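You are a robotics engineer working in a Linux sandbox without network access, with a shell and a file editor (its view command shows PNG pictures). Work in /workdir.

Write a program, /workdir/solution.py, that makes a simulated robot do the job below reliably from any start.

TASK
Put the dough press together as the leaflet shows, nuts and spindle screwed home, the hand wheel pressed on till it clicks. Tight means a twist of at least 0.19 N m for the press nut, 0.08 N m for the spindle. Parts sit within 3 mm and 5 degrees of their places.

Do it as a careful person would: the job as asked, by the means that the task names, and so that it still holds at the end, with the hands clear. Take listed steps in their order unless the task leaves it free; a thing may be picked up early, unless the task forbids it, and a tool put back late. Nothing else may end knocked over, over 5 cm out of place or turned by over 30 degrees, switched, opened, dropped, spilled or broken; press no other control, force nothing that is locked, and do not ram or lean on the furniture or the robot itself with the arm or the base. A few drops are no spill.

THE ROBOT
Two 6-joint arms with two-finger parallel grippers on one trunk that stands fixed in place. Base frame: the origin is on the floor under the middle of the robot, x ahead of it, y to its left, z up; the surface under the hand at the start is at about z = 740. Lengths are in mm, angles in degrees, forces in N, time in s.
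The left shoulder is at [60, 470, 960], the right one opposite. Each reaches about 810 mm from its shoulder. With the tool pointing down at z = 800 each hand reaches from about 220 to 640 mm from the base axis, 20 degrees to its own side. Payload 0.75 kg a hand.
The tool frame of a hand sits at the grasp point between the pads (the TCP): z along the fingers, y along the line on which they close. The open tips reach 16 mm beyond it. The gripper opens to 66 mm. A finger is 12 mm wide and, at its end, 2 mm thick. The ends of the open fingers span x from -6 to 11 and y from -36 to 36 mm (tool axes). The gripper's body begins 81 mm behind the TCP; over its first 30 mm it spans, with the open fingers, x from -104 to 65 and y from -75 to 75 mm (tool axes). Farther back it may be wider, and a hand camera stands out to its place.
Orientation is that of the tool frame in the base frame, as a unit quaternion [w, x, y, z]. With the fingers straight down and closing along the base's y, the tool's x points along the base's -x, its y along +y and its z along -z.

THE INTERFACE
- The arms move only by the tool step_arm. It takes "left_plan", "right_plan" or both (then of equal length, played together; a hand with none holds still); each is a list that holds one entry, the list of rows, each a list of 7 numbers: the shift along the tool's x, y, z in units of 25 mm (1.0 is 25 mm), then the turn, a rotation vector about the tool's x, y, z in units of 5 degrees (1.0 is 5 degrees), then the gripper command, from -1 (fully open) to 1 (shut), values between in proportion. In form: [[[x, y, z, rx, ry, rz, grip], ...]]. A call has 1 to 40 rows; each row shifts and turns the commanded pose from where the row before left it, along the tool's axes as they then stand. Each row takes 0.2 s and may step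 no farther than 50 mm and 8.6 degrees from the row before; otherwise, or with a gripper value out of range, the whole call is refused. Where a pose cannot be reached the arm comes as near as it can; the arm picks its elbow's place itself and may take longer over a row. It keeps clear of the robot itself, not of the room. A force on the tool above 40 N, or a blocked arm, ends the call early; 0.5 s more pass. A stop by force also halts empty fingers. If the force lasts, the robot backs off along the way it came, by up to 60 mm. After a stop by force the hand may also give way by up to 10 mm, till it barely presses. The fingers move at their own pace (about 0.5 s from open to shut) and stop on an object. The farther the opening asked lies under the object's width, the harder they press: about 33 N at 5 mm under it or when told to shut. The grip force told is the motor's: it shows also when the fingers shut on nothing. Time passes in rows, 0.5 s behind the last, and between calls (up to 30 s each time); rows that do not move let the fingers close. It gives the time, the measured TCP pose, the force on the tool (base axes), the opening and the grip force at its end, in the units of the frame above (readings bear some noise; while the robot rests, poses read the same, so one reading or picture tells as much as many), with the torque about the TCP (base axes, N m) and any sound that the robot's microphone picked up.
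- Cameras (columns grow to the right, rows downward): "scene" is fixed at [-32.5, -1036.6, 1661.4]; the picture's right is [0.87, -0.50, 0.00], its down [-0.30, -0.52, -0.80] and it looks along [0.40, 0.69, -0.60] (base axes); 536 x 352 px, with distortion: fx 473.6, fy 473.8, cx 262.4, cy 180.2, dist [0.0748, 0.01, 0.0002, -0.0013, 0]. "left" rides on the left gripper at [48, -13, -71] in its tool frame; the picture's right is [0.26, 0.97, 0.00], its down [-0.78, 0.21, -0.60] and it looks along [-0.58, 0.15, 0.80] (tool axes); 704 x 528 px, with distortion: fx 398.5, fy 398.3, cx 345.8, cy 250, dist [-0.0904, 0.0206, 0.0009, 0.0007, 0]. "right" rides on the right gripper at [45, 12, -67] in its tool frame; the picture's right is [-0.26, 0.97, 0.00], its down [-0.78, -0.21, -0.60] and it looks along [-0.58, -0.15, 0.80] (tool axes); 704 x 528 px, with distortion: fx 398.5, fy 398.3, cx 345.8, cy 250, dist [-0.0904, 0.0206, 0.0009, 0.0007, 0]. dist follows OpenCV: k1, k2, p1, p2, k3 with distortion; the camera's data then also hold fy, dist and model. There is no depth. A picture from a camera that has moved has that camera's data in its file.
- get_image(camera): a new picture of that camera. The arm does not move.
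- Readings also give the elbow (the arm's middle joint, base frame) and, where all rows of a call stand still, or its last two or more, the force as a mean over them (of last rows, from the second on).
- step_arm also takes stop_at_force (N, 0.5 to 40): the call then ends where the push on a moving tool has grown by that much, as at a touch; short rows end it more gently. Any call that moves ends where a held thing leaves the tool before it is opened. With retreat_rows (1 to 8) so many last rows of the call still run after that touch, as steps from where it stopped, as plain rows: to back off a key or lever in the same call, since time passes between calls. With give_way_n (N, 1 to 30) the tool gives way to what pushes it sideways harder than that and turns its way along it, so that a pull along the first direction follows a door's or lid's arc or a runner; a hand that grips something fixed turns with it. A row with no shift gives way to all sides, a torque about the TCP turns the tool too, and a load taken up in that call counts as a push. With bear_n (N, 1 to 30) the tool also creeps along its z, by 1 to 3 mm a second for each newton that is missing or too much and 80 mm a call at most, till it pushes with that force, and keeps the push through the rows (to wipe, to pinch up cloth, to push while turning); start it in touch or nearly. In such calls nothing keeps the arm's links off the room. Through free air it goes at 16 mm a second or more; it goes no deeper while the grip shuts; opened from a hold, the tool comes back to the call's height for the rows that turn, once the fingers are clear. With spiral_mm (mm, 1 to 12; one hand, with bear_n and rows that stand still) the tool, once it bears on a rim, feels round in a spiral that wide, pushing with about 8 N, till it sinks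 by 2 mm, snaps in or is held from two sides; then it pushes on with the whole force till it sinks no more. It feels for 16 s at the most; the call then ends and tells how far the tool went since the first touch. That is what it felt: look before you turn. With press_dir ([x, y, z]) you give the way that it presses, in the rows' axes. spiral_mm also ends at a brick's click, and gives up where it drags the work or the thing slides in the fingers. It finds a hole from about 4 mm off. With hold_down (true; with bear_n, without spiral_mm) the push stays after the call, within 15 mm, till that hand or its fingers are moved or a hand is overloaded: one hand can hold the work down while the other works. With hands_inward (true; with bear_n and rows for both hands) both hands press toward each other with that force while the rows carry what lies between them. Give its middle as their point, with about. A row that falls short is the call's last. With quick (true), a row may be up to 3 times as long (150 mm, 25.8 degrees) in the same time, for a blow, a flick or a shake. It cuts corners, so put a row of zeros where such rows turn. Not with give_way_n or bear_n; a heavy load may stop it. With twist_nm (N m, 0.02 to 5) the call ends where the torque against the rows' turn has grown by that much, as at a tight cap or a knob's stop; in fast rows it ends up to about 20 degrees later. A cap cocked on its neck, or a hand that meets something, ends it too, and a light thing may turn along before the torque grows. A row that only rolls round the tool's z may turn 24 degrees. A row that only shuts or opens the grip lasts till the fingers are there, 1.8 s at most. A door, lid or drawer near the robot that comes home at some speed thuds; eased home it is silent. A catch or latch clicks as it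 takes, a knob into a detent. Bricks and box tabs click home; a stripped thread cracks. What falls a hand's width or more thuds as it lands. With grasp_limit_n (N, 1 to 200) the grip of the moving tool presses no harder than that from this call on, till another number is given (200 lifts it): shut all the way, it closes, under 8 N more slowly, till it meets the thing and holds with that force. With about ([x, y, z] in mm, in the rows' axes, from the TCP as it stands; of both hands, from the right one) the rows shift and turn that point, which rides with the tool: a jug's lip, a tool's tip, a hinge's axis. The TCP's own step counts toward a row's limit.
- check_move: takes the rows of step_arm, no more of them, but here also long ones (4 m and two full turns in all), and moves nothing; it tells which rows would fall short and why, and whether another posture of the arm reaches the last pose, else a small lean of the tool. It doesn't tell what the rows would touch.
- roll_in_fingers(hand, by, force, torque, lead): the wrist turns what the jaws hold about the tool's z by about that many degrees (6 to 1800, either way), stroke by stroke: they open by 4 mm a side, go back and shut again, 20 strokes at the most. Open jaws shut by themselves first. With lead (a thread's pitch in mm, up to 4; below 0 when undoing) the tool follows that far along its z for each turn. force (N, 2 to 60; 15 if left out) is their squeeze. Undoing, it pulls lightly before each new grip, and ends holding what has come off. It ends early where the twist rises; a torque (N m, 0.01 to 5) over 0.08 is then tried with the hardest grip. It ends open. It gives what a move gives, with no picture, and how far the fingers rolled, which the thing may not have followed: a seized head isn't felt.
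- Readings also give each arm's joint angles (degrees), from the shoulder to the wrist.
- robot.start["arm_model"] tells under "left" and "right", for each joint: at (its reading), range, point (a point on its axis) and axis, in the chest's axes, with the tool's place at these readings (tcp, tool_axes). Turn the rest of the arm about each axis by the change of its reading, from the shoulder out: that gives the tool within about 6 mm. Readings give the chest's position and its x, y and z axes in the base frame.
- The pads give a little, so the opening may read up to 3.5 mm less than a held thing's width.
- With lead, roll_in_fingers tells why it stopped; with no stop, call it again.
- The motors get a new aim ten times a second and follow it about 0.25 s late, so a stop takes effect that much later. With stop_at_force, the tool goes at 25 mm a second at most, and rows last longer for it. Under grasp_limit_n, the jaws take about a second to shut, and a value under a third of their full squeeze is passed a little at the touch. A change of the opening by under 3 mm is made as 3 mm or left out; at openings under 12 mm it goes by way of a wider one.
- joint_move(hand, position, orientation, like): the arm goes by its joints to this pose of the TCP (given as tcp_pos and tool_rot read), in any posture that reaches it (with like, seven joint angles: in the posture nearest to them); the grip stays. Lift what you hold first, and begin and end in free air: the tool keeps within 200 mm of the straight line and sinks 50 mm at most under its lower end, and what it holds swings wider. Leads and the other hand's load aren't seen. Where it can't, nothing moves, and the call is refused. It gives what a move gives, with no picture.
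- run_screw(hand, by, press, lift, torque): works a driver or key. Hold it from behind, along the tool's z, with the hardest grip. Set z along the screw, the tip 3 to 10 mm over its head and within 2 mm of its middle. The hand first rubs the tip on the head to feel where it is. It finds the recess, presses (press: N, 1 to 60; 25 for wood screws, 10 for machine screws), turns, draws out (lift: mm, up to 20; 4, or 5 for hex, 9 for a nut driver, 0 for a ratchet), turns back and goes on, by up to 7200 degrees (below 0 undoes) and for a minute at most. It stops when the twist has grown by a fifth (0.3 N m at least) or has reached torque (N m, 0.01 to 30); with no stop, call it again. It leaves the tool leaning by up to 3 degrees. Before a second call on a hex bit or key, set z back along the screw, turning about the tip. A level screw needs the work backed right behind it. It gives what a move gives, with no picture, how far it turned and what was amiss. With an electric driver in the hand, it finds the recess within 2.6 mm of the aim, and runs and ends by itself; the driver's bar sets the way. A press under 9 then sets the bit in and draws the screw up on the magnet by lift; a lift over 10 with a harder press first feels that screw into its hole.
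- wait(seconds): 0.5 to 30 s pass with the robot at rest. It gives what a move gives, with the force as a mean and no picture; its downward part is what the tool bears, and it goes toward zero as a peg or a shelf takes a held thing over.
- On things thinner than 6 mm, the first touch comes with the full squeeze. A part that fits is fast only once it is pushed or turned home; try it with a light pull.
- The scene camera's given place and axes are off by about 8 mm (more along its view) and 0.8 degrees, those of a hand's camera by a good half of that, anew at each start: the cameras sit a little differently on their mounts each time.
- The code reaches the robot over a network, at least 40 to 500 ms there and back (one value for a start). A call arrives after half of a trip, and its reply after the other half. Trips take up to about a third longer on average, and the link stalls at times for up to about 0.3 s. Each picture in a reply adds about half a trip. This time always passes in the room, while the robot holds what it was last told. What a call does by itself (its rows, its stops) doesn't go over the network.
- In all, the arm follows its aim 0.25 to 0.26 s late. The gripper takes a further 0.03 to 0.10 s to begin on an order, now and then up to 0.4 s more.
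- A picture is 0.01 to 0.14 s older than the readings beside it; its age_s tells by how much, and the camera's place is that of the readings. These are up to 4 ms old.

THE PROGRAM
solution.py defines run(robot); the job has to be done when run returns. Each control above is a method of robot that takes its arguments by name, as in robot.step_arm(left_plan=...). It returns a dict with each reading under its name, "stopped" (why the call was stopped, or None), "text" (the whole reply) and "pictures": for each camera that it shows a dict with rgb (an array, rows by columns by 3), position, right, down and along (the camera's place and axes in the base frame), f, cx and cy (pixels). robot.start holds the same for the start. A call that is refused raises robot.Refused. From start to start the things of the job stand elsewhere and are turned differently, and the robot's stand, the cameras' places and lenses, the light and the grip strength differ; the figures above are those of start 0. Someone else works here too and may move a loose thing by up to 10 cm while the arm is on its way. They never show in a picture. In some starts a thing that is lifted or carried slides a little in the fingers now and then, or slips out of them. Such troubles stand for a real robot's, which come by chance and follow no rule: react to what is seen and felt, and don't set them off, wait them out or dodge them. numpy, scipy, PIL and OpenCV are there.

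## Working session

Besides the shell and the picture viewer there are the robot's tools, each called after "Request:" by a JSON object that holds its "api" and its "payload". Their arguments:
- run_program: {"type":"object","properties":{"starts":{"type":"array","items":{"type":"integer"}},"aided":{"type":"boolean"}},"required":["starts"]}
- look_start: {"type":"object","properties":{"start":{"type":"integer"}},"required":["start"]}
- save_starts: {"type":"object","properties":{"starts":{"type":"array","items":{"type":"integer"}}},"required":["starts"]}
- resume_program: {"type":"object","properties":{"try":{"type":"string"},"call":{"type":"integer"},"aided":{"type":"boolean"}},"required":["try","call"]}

Start 0 reads:
t: 0.0
left_tcp_pos: [342.4, 81.2, 963.7]
left_tool_rot: [-0.005, 0.002, 1.0, 0.006]
left_contact_force: [0.3, 0.4, -0.2]
left_wrist_torque: [0.03, -0.02, 0.01]
left_finger_gap: 65.9
left_gripper_force: 0.0
left_joint angles: [54.0, 26.3, 0.0, 71.1, 0.1, 83.5, 53.7]
left_elbow: [170.0, 319.0, 1201.9]
right_tcp_pos: [360.3, -210.6, 1016.3]
right_tool_rot: [-0.005, -0.002, 1.0, -0.005]
right_contact_force: [0.3, 0.3, 0.4]
right_wrist_torque: [0.0, 0.05, 0.01]
right_finger_gap: 65.9
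right_gripper_force: 0.1
right_joint angles: [40.8, 8.2, 0.0, 88.0, 0.0, 84.7, 40.6]
right_elbow: [137.1, -402.9, 1248.2]
chest position: [0.1, 0.0, 959.9]
chest axes: [[1.0, 0.0, 0.0], [0.0, 1.0, 0.0], [0.0, 0.0, 1.0]]
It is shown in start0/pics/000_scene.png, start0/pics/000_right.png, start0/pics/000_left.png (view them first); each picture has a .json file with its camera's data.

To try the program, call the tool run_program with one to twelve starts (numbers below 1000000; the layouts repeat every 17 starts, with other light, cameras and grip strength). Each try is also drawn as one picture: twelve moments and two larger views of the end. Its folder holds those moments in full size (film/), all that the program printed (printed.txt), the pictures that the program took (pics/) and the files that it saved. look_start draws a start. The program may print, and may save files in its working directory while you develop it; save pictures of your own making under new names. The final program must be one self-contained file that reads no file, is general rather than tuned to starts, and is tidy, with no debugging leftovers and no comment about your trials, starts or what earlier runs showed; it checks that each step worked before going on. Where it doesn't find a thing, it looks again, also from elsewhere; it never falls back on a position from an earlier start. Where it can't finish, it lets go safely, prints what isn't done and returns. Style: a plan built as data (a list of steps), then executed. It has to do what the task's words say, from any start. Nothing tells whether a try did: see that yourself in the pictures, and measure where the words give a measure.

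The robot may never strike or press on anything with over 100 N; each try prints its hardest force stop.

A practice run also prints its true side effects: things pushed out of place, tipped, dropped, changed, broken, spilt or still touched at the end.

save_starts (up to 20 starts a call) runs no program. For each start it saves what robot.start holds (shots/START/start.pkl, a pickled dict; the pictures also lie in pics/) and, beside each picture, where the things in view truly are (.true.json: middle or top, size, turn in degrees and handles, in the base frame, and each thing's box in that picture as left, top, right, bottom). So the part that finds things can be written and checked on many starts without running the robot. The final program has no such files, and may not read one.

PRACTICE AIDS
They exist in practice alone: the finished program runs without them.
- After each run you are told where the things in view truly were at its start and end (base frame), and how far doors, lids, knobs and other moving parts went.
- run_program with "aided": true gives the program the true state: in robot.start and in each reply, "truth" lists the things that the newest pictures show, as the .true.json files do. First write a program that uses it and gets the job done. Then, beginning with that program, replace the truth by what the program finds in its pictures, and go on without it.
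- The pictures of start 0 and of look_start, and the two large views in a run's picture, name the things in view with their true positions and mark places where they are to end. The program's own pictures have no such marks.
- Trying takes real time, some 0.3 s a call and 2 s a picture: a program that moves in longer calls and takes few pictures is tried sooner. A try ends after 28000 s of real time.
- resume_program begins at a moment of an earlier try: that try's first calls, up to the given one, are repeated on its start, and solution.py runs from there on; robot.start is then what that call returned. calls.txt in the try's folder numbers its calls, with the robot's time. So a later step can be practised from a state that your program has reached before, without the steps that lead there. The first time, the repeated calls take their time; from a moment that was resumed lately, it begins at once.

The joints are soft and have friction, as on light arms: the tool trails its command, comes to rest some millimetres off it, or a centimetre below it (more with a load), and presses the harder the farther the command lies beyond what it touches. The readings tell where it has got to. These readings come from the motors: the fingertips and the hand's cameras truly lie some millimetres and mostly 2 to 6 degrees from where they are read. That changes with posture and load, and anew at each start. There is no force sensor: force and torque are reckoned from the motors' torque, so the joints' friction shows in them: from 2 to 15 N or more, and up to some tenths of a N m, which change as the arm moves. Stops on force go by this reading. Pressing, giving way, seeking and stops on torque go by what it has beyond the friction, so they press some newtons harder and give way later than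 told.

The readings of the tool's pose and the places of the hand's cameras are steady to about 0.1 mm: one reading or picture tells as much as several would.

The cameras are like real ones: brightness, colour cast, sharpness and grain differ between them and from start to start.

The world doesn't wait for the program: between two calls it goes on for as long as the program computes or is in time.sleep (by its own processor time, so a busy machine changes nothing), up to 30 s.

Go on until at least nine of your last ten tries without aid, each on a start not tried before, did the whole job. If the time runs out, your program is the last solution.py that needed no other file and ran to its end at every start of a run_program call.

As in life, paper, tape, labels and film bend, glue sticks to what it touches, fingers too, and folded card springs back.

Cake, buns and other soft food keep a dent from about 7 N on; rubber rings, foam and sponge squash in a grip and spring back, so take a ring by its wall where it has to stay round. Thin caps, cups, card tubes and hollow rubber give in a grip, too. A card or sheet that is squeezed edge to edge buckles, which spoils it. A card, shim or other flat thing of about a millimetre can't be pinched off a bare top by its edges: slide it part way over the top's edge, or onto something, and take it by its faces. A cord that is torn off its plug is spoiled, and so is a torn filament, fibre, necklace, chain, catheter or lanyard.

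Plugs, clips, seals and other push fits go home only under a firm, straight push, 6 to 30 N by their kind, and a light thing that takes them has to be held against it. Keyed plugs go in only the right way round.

```bash
cd /workdir; ls -laR . | head -50; cat start0/pics/*.json; nproc; free -g; python3 -c "import numpy, scipy, cv2, PIL; print(numpy.__version__, scipy.__version__, cv2.__version__, PIL.__version__)"; python3 --version
```

```text
.:
total 16
drwxr-xr-x  4 agent agent 4096 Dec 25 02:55 .
drwxr-xr-x 22 root  root  4096 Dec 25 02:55 ..
drwxr-xr-x  2 agent agent 4096 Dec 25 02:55 pics
drwxr-xr-x  3 agent agent 4096 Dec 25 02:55 start0

./pics:
total 8
drwxr-xr-x 2 agent agent 4096 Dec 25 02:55 .
drwxr-xr-x 4 agent agent 4096 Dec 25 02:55 ..

./start0:
total 12
drwxr-xr-x 3 agent agent 4096 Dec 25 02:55 .
drwxr-xr-x 4 agent agent 4096 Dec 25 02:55 ..
drwxr-xr-x 2 agent agent 4096 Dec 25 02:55 pics

./start0/pics:
total 1160
drwxr-xr-x 2 agent agent   4096 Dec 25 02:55 .
drwxr-xr-x 3 agent agent   4096 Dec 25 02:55 ..
-rw-r--r-- 1 agent agent    273 Jan  1  1970 000_left.json
-rw-r--r-- 1 agent agent 461217 Jan  1  1970 000_left.png
-rw-r--r-- 1 agent agent    276 Jan  1  1970 000_right.json
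-rw-r--r-- 1 agent agent 457978 Jan  1  1970 000_right.png
-rw-r--r-- 1 agent agent    273 Jan  1  1970 000_scene.json
-rw-r--r-- 1 agent agent 242328 Jan  1  1970 000_scene.png
{"position": [295.6, 67.1, 1035.1], "right": [-0.2525, 0.9675, 0.0142], "down": [0.7834, 0.1959, 0.5899], "along": [0.5679, 0.1602, -0.8073], "f": 398.5, "cx": 345.8, "cy": 250.0, "fy": 398.3, "dist": [-0.0904, 0.0206, 0.0009, 0.0007, 0], "model": "radial", "age_s": 0.074}{"position": [314.9, -198.5, 1084.0], "right": [0.2528, 0.9675, -0.014], "down": [0.7833, -0.1962, 0.5899], "along": [0.5679, -0.1601, -0.8073], "f": 398.5, "cx": 345.8, "cy": 250.0, "fy": 398.3, "dist": [-0.0904, 0.0206, 0.0009, 0.0007, 0], "model": "radial", "age_s": 0.094}{"position": [-32.5, -1036.6, 1661.4], "right": [0.866, -0.5001, 0.0], "down": [-0.3006, -0.5205, -0.7992], "along": [0.3997, 0.6921, -0.6011], "f": 473.6, "cx": 262.4, "cy": 180.2, "fy": 473.8, "dist": [0.0748, 0.01, 0.0002, -0.0013, 0], "model": "radial", "age_s": 0.081}2
               total        used        free      shared  buff/cache   available
Mem:               3           0           3           0           0           3
Swap:              0           0           0
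2.3.5 1.16.1 4.12.0 12.3.0
Python 3.13.15
```

View /workdir/start0/pics/000_scene.png

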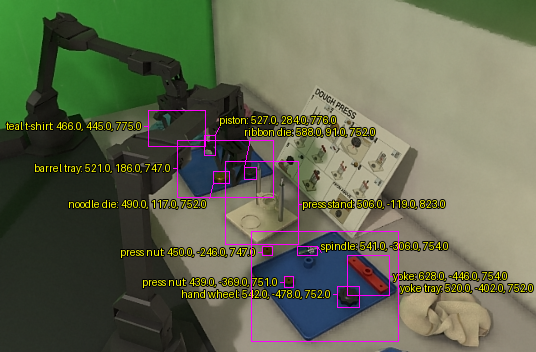

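View /workdir/start0/pics/000_right.png

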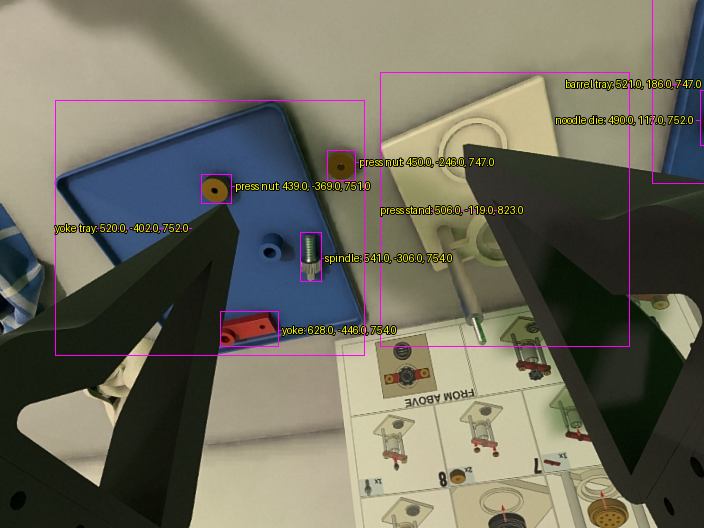

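View /workdir/start0/pics/000_left.png

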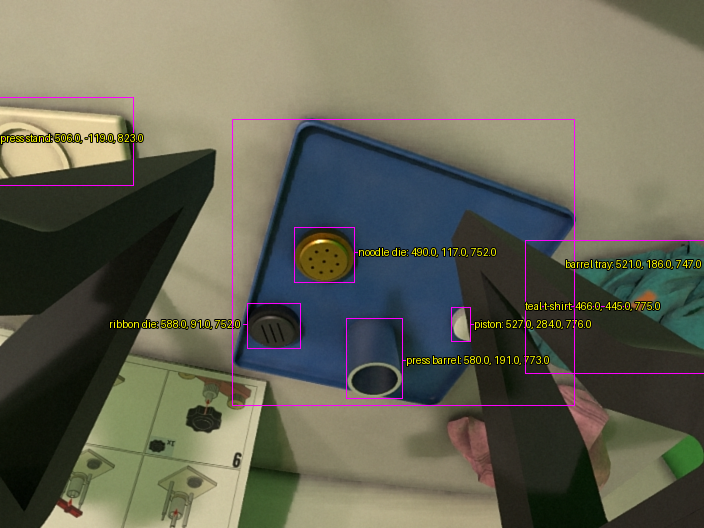

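Request:
{"api": "save_starts", "payload": {"starts": [0,1,2,3,4,5,6,7,8,9,10,11,12,13,14,15,16]}}

```text
shots/0: start.pkl, pics/000_scene.true.json, pics/000_right.true.json, pics/000_left.true.json
shots/1: start.pkl, pics/000_scene.true.json, pics/000_right.true.json, pics/000_left.true.json
shots/2: start.pkl, pics/000_scene.true.json, pics/000_right.true.json, pics/000_left.true.json
shots/3: start.pkl, pics/000_scene.true.json, pics/000_right.true.json, pics/000_left.true.json
shots/4: start.pkl, pics/000_scene.true.json, pics/000_right.true.json, pics/000_left.true.json
shots/5: start.pkl, pics/000_scene.true.json, pics/000_right.true.json, pics/000_left.true.json
shots/6: start.pkl, pics/000_scene.true.json, pics/000_right.true.json, pics/000_left.true.json
shots/7: start.pkl, pics/000_scene.true.json, pics/000_right.true.json, pics/000_left.true.json
shots/8: start.pkl, pics/000_scene.true.json, pics/000_right.true.json, pics/000_left.true.json
shots/9: start.pkl, pics/000_scene.true.json, pics/000_right.true.json, pics/000_left.true.json
shots/10: start.pkl, pics/000_scene.true.json, pics/000_right.true.json, pics/000_left.true.json
shots/11: start.pkl, pics/000_scene.true.json, pics/000_right.true.json, pics/000_left.true.json
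shots/12: start.pkl, pics/000_scene.true.json, pics/000_right.true.json, pics/000_left.true.json
shots/13: start.pkl, pics/000_scene.true.json, pics/000_right.true.json, pics/000_left.true.json
shots/14: start.pkl, pics/000_scene.true.json, pics/000_right.true.json, pics/000_left.true.json
shots/15: start.pkl, pics/000_scene.true.json, pics/000_right.true.json, pics/000_left.true.json
shots/16: start.pkl, pics/000_scene.true.json, pics/000_right.true.json, pics/000_left.true.json
```

Request:
{"api": "look_start", "payload": {"start": 1}}

```text
t: 0.0
left_tcp_pos: [348.2, 49.2, 1008.8]
left_tool_rot: [-0.005, 0.003, 1.0, 0.008]
left_contact_force: [-1.2, -0.4, 0.0]
left_wrist_torque: [-0.01, 0.02, 0.02]
left_finger_gap: 66.0
left_gripper_force: 0.1
left_joint angles: [55.6, 33.6, 0.0, 50.4, 0.0, 97.1, 55.2]
left_elbow: [182.1, 292.1, 1176.9]
right_tcp_pos: [397.9, -343.1, 1079.4]
right_tool_rot: [-0.006, -0.001, 1.0, -0.002]
right_contact_force: [0.1, 0.5, -0.2]
right_wrist_torque: [0.02, -0.01, 0.02]
right_finger_gap: 66.0
right_gripper_force: 0.0
right_joint angles: [20.5, 0.9, 0.0, 85.2, 0.0, 94.7, 20.4]
right_elbow: [119.9, -447.1, 1259.2]
chest position: [-0.1, 0.0, 960.1]
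chest axes: [[1.0, 0.0, 0.0], [0.0, 1.0, 0.0], [0.0, 0.0, 1.0]]
pictures: runs/002_start1/pics/000_scene.png, runs/002_start1/pics/000_right.png, runs/002_start1/pics/000_left.png
```

```bash
cd /workdir; ls shots/0 shots/0/pics; for c in scene left right; do echo $c; cat shots/0/pics/000_$c.true.json; echo; done; python3 -c "
import pickle
s=pickle.load(open('shots/0/start.pkl','rb'))
for k,v in s.items():
    if k=='pictures':
        for c,p in v.items(): print(c,{a:(b if a!='rgb' else b.shape) for a,b in p.items()})
    else: print(k,v)
"
```

```text
shots/0:
pics
start.pkl

shots/0/pics:
000_left.json
000_left.png
000_left.true.json
000_right.json
000_right.png
000_right.true.json
000_scene.json
000_scene.png
000_scene.true.json
scene
{"time_s": 0.0, "things": [{"name": "press stand", "centre": [506.0, -119.0, 823.0], "size": [150.0, 160.0, 166.0], "yaw": -80.0, "tilt": 0, "foot_top_z": [740.0, 906.0], "box": [225, 161, 298, 244]}, {"name": "ribbon die", "centre": [588.0, 91.0, 752.0], "size": [52.0, 52.0, 16.0], "yaw": 26.0, "tilt": 0, "foot_top_z": [744.0, 760.0], "box": [244, 167, 256, 179]}, {"name": "noodle die", "centre": [490.0, 117.0, 752.0], "size": [52.0, 52.0, 16.0], "yaw": 48.0, "tilt": 0, "foot_top_z": [744.0, 760.0], "box": [213, 171, 229, 183]}, {"name": "press barrel", "centre": [580.0, 191.0, 773.0], "size": [51.0, 51.0, 58.0], "yaw": -80.0, "tilt": 0, "foot_top_z": [744.0, 802.0]}, {"name": "piston", "centre": [527.0, 284.0, 776.0], "size": [43.0, 43.0, 64.0], "yaw": 67.0, "tilt": 0, "foot_top_z": [744.0, 808.0], "box": [204, 135, 215, 155]}, {"name": "yoke", "centre": [628.0, -446.0, 754.0], "size": [126.0, 26.0, 20.0], "yaw": 92.0, "tilt": 0, "foot_top_z": [744.0, 764.0], "box": [347, 255, 389, 295]}, {"name": "press nut", "centre": [439.0, -369.0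, 751.0], "size": [26.0, 26.0, 15.0], "yaw": 23.0, "tilt": 0, "foot_top_z": [744.0, 759.0], "box": [284, 276, 293, 287]}, {"name": "press nut", "centre": [450.0, -246.0, 747.0], "size": [26.0, 26.0, 15.0], "yaw": -75.0, "tilt": 0, "foot_top_z": [740.0, 755.0], "box": [262, 246, 272, 255]}, {"name": "spindle", "centre": [541.0, -306.0, 754.0], "size": [22.0, 22.0, 54.0], "yaw": 165.0, "tilt": 80, "foot_top_z": [739.0, 770.0], "box": [297, 246, 317, 255]}, {"name": "hand wheel", "centre": [542.0, -478.0, 752.0], "size": [51.0, 51.0, 16.0], "yaw": -48.0, "tilt": 0, "foot_top_z": [744.0, 760.0], "box": [337, 286, 359, 307]}, {"name": "barrel tray", "centre": [521.0, 186.0, 747.0], "size": [250.0, 280.0, 14.0], "yaw": -92.0, "tilt": 0, "foot_top_z": [740.0, 754.0], "box": [177, 140, 273, 197]}, {"name": "yoke tray", "centre": [520.0, -402.0, 752.0], "size": [250.0, 280.0, 24.0], "yaw": -88.0, "tilt": 0, "foot_top_z": [740.0, 764.0], "box": [251, 231, 398, 341]}, {"name": "teal t-shirt", "centre": [466.0, 445.0, 775.0], "corners": [[379.0, 504.0, 755.0], [455.0, 351.0, 744.0], [555.0, 391.0, 741.0], [469.0, 554.0, 743.0]], "top_z": 861.0, "own_corners": [[532.0, 441.0, 741.0], [474.0, 440.0, 741.0], [432.0, 539.0, 741.0], [521.0, 367.0, 746.0]], "lies_open": 0.19, "neck": [379.0, 446.0, 748.0], "box": [148, 110, 205, 146]}]}
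left
{"time_s": 0.0, "things": [{"name": "press stand", "centre": [506.0, -119.0, 823.0], "size": [150.0, 160.0, 166.0], "yaw": -80.0, "tilt": 0, "foot_top_z": [740.0, 906.0], "box": [-36, 97, 133, 185]}, {"name": "ribbon die", "centre": [588.0, 91.0, 752.0], "size": [52.0, 52.0, 16.0], "yaw": 26.0, "tilt": 0, "foot_top_z": [744.0, 760.0], "box": [247, 303, 300, 348]}, {"name": "noodle die", "centre": [490.0, 117.0, 752.0], "size": [52.0, 52.0, 16.0], "yaw": 48.0, "tilt": 0, "foot_top_z": [744.0, 760.0], "box": [294, 227, 354, 282]}, {"name": "press barrel", "centre": [580.0, 191.0, 773.0], "size": [51.0, 51.0, 58.0], "yaw": -80.0, "tilt": 0, "foot_top_z": [744.0, 802.0], "box": [346, 318, 402, 398]}, {"name": "piston", "centre": [527.0, 284.0, 776.0], "size": [43.0, 43.0, 64.0], "yaw": 67.0, "tilt": 0, "foot_top_z": [744.0, 808.0], "box": [451, 307, 470, 341]}, {"name": "yoke", "centre": [628.0, -446.0, 754.0], "size": [126.0, 26.0, 20.0], "yaw": 92.0, "tilt": 0, "foot_top_z": [744.0, 764.0]}, {"name": "press nut", "centre": [439.0, -369.0, 751.0], "size": [26.0, 26.0, 15.0], "yaw": 23.0, "tilt": 0, "foot_top_z": [744.0, 759.0]}, {"name": "press nut", "centre": [450.0, -246.0, 747.0], "size": [26.0, 26.0, 15.0], "yaw": -75.0, "tilt": 0, "foot_top_z": [740.0, 755.0]}, {"name": "spindle", "centre": [541.0, -306.0, 754.0], "size": [22.0, 22.0, 54.0], "yaw": 165.0, "tilt": 80, "foot_top_z": [739.0, 770.0]}, {"name": "hand wheel", "centre": [542.0, -478.0, 752.0], "size": [51.0, 51.0, 16.0], "yaw": -48.0, "tilt": 0, "foot_top_z": [744.0, 760.0]}, {"name": "barrel tray", "centre": [521.0, 186.0, 747.0], "size": [250.0, 280.0, 14.0], "yaw": -92.0, "tilt": 0, "foot_top_z": [740.0, 754.0], "box": [232, 119, 574, 405]}, {"name": "yoke tray", "centre": [520.0, -402.0, 752.0], "size":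 [250.0, 280.0, 24.0], "yaw": -88.0, "tilt": 0, "foot_top_z": [740.0, 764.0]}, {"name": "teal t-shirt", "centre": [466.0, 445.0, 775.0], "corners": [[379.0, 504.0, 755.0], [455.0, 351.0, 744.0], [555.0, 391.0, 741.0], [469.0, 554.0, 743.0]], "top_z": 861.0, "own_corners": [[532.0, 441.0, 741.0], [474.0, 440.0, 741.0], [432.0, 539.0, 741.0], [521.0, 367.0, 746.0]], "lies_open": 0.19, "neck": [379.0, 446.0, 748.0], "box": [525, 240, 730, 373]}]}
right
{"time_s": 0.0, "things": [{"name": "press stand", "centre": [506.0, -119.0, 823.0], "size": [150.0, 160.0, 166.0], "yaw": -80.0, "tilt": 0, "foot_top_z": [740.0, 906.0], "box": [380, 72, 629, 346]}, {"name": "ribbon die", "centre": [588.0, 91.0, 752.0], "size": [52.0, 52.0, 16.0], "yaw": 26.0, "tilt": 0, "foot_top_z": [744.0, 760.0]}, {"name": "noodle die", "centre": [490.0, 117.0, 752.0], "size": [52.0, 52.0, 16.0], "yaw": 48.0, "tilt": 0, "foot_top_z": [744.0, 760.0], "box": [700, 90, 728, 145]}, {"name": "press barrel", "centre": [580.0, 191.0, 773.0], "size": [51.0, 51.0, 58.0], "yaw": -80.0, "tilt": 0, "foot_top_z": [744.0, 802.0]}, {"name": "piston", "centre": [527.0, 284.0, 776.0], "size": [43.0, 43.0, 64.0], "yaw": 67.0, "tilt": 0, "foot_top_z": [744.0, 808.0]}, {"name": "yoke", "centre": [628.0, -446.0, 754.0], "size": [126.0, 26.0, 20.0], "yaw": 92.0, "tilt": 0, "foot_top_z": [744.0, 764.0], "box": [220, 311, 278, 346]}, {"name": "press nut", "centre": [439.0, -369.0, 751.0], "size": [26.0, 26.0, 15.0], "yaw": 23.0, "tilt": 0, "foot_top_z": [744.0, 759.0], "box": [201, 174, 231, 203]}, {"name": "press nut", "centre": [450.0, -246.0, 747.0], "size": [26.0, 26.0, 15.0], "yaw": -75.0, "tilt": 0, "foot_top_z": [740.0, 755.0], "box": [327, 150, 355, 180]}, {"name": "spindle", "centre": [541.0, -306.0, 754.0], "size": [22.0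, 22.0, 54.0], "yaw": 165.0, "tilt": 80, "foot_top_z": [739.0, 770.0], "box": [300, 232, 321, 281]}, {"name": "hand wheel", "centre": [542.0, -478.0, 752.0], "size": [51.0, 51.0, 16.0], "yaw": -48.0, "tilt": 0, "foot_top_z": [744.0, 760.0]}, {"name": "barrel tray", "centre": [521.0, 186.0, 747.0], "size": [250.0, 280.0, 14.0], "yaw": -92.0, "tilt": 0, "foot_top_z": [740.0, 754.0], "box": [652, -20, 729, 183]}, {"name": "yoke tray", "centre": [520.0, -402.0, 752.0], "size": [250.0, 280.0, 24.0], "yaw": -88.0, "tilt": 0, "foot_top_z": [740.0, 764.0], "box": [55, 100, 364, 355]}, {"name": "teal t-shirt", "centre": [466.0, 445.0, 775.0], "corners": [[379.0, 504.0, 755.0], [455.0, 351.0, 744.0], [555.0, 391.0, 741.0], [469.0, 554.0, 743.0]], "top_z": 861.0, "own_corners": [[532.0, 441.0, 741.0], [474.0, 440.0, 741.0], [432.0, 539.0, 741.0], [521.0, 367.0, 746.0]], "lies_open": 0.19, "neck": [379.0, 446.0, 748.0]}]}
stopped None
text t: 0.0
left_tcp_pos: [342.4, 81.2, 963.7]
left_tool_rot: [-0.005, 0.002, 1.0, 0.006]
left_contact_force: [0.3, 0.4, -0.2]
left_wrist_torque: [0.03, -0.02, 0.01]
left_finger_gap: 65.9
left_gripper_force: 0.0
left_joint angles: [54.0, 26.3, 0.0, 71.1, 0.1, 83.5, 53.7]
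left_elbow: [170.0, 319.0, 1201.9]
right_tcp_pos: [360.3, -210.6, 1016.3]
right_tool_rot: [-0.005, -0.002, 1.0, -0.005]
right_contact_force: [0.3, 0.3, 0.4]
right_wrist_torque: [0.0, 0.05, 0.01]
right_finger_gap: 65.9
right_gripper_force: 0.1
right_joint angles: [40.8, 8.2, 0.0, 88.0, 0.0, 84.7, 40.6]
right_elbow: [137.1, -402.9, 1248.2]
chest position: [0.1, 0.0, 959.9]
chest axes: [[1.0, 0.0, 0.0], [0.0, 1.0, 0.0], [0.0, 0.0, 1.0]]
t 0.0
left_tcp_pos [342.4, 81.2, 963.7]
left_tool_rot [-0.005, 0.002, 1.0, 0.006]
left_contact_force [0.3, 0.4, -0.2]
left_wrist_torque [0.03, -0.02, 0.01]
left_finger_gap 65.9
left_gripper_force 0.0
left_joint angles [54.0, 26.3, 0.0, 71.1, 0.1, 83.5, 53.7]
left_elbow [170.0, 319.0, 1201.9]
right_tcp_pos [360.3, -210.6, 1016.3]
right_tool_rot [-0.005, -0.002, 1.0, -0.005]
right_contact_force [0.3, 0.3, 0.4]
right_wrist_torque [0.0, 0.05, 0.01]
right_finger_gap 65.9
right_gripper_force 0.1
right_joint angles [40.8, 8.2, 0.0, 88.0, 0.0, 84.7, 40.6]
right_elbow [137.1, -402.9, 1248.2]
chest position [0.1, 0.0, 959.9]
chest axes [[1.0, 0.0, 0.0], [0.0, 1.0, 0.0], [0.0, 0.0, 1.0]]
scene {'position': array([  -32.5, -1036.6,  1661.4]), 'right': array([ 0.866 , -0.5001,  0.    ]), 'down': array([-0.3006, -0.5205, -0.7992]), 'along': array([ 0.3997,  0.6921, -0.6011]), 'f': 473.6, 'cx': 262.4, 'cy': 180.2, 'fy': 473.8, 'dist': array([ 0.0748,  0.01  ,  0.0002, -0.0013,  0.    ]), 'model': 'radial', 'age_s': 0.081, 'rgb': (352, 536, 3)}
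right {'position': array([ 314.9, -198.5, 1084. ]), 'right': array([ 0.2528,  0.9675, -0.014 ]), 'down': array([ 0.7833, -0.1962,  0.5899]), 'along': array([ 0.5679, -0.1601, -0.8073]), 'f': 398.5, 'cx': 345.8, 'cy': 250.0, 'fy': 398.3, 'dist': array([-0.0904,  0.0206,  0.0009,  0.0007,  0.    ]), 'model': 'radial', 'age_s': 0.094, 'rgb': (528, 704, 3)}
left {'position': array([ 295.6,   67.1, 1035.1]), 'right': array([-0.2525,  0.9675,  0.0142]), 'down': array([0.7834, 0.1959, 0.5899]), 'along': array([ 0.5679,  0.1602, -0.8073]), 'f': 398.5, 'cx': 345.8, 'cy': 250.0, 'fy': 398.3, 'dist': array([-0.0904,  0.0206,  0.0009,  0.0007,  0.    ]), 'model': 'radial', 'age_s': 0.074, 'rgb': (528, 704, 3)}
arm_model {'left': {'at': [53.97, 26.33, 0.0, 71.12, 0.13, 83.5, 53.7], 'range': [[-175.0, 175.0], [-104.0, 70.0], [0.0, 0.0], [2.0, 178.0], [-175.0, 175.0], [-105.0, 126.0], [-175.0, 175.0]], 'point': [[60.0, 470.0, -48.0], [60.0, 470.0, 0.0], [60.0, 470.0, 0.0], [169.7, 319.2, 242.5], [286.3, 158.8, 216.5], [344.6, 78.6, 203.5], [343.4, 79.9, 98.8]], 'axis': [[0.0, 0.0, -1.0], [0.8088, 0.5882, 0.0], [0.0, 0.0, 0.0], [0.8088, 0.5882, 0.0], [-0.5832, 0.8019, 0.1297], [0.8086, 0.5884, -0.0023], [0.0117, -0.0122, 0.9999]], 'slides': [False, False, False, False, False, False, False], 'tcp': [342.4, 81.1, 3.8], 'tool_axes': [[-0.9999, 0.0037, 0.0109], [0.0039, 0.9999, 0.0121], [-0.0109, 0.0122, -0.9999]]}, 'right': {'at': [40.85, 8.21, 0.0, 87.99, -0.02, 84.7, 40.64], 'range': [[-175.0, 175.0], [-104.0, 70.0], [0.0, 0.0], [2.0, 178.0], [-175.0, 175.0], [-105.0, 126.0], [-175.0, 175.0]], 'point': [[60.0, -470.0, -48.0], [60.0, -470.0, 0.0], [60.0, -470.0, 0.0], [137.0, -403.4, 288.4], [287.4, -273.4, 266.8], [362.6, -208.4, 256.0], [361.4, -209.5, 151.3]], 'axis': [[0.0, 0.0, 1.0],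 [-0.6541, 0.7564, 0.0], [0.0, 0.0, 0.0], [-0.6541, 0.7564, 0.0], [0.752, 0.6502, -0.108], [-0.6541, 0.7564, -0.0004], [-0.0116, -0.0105, -0.9999]], 'slides': [False, False, False, False, False, False, False], 'tcp': [360.3, -210.5, 56.3], 'tool_axes': [[-0.9999, -0.0029, 0.0109], [-0.003, 0.9999, -0.0105], [-0.0108, -0.0105, -0.9999]]}}
```

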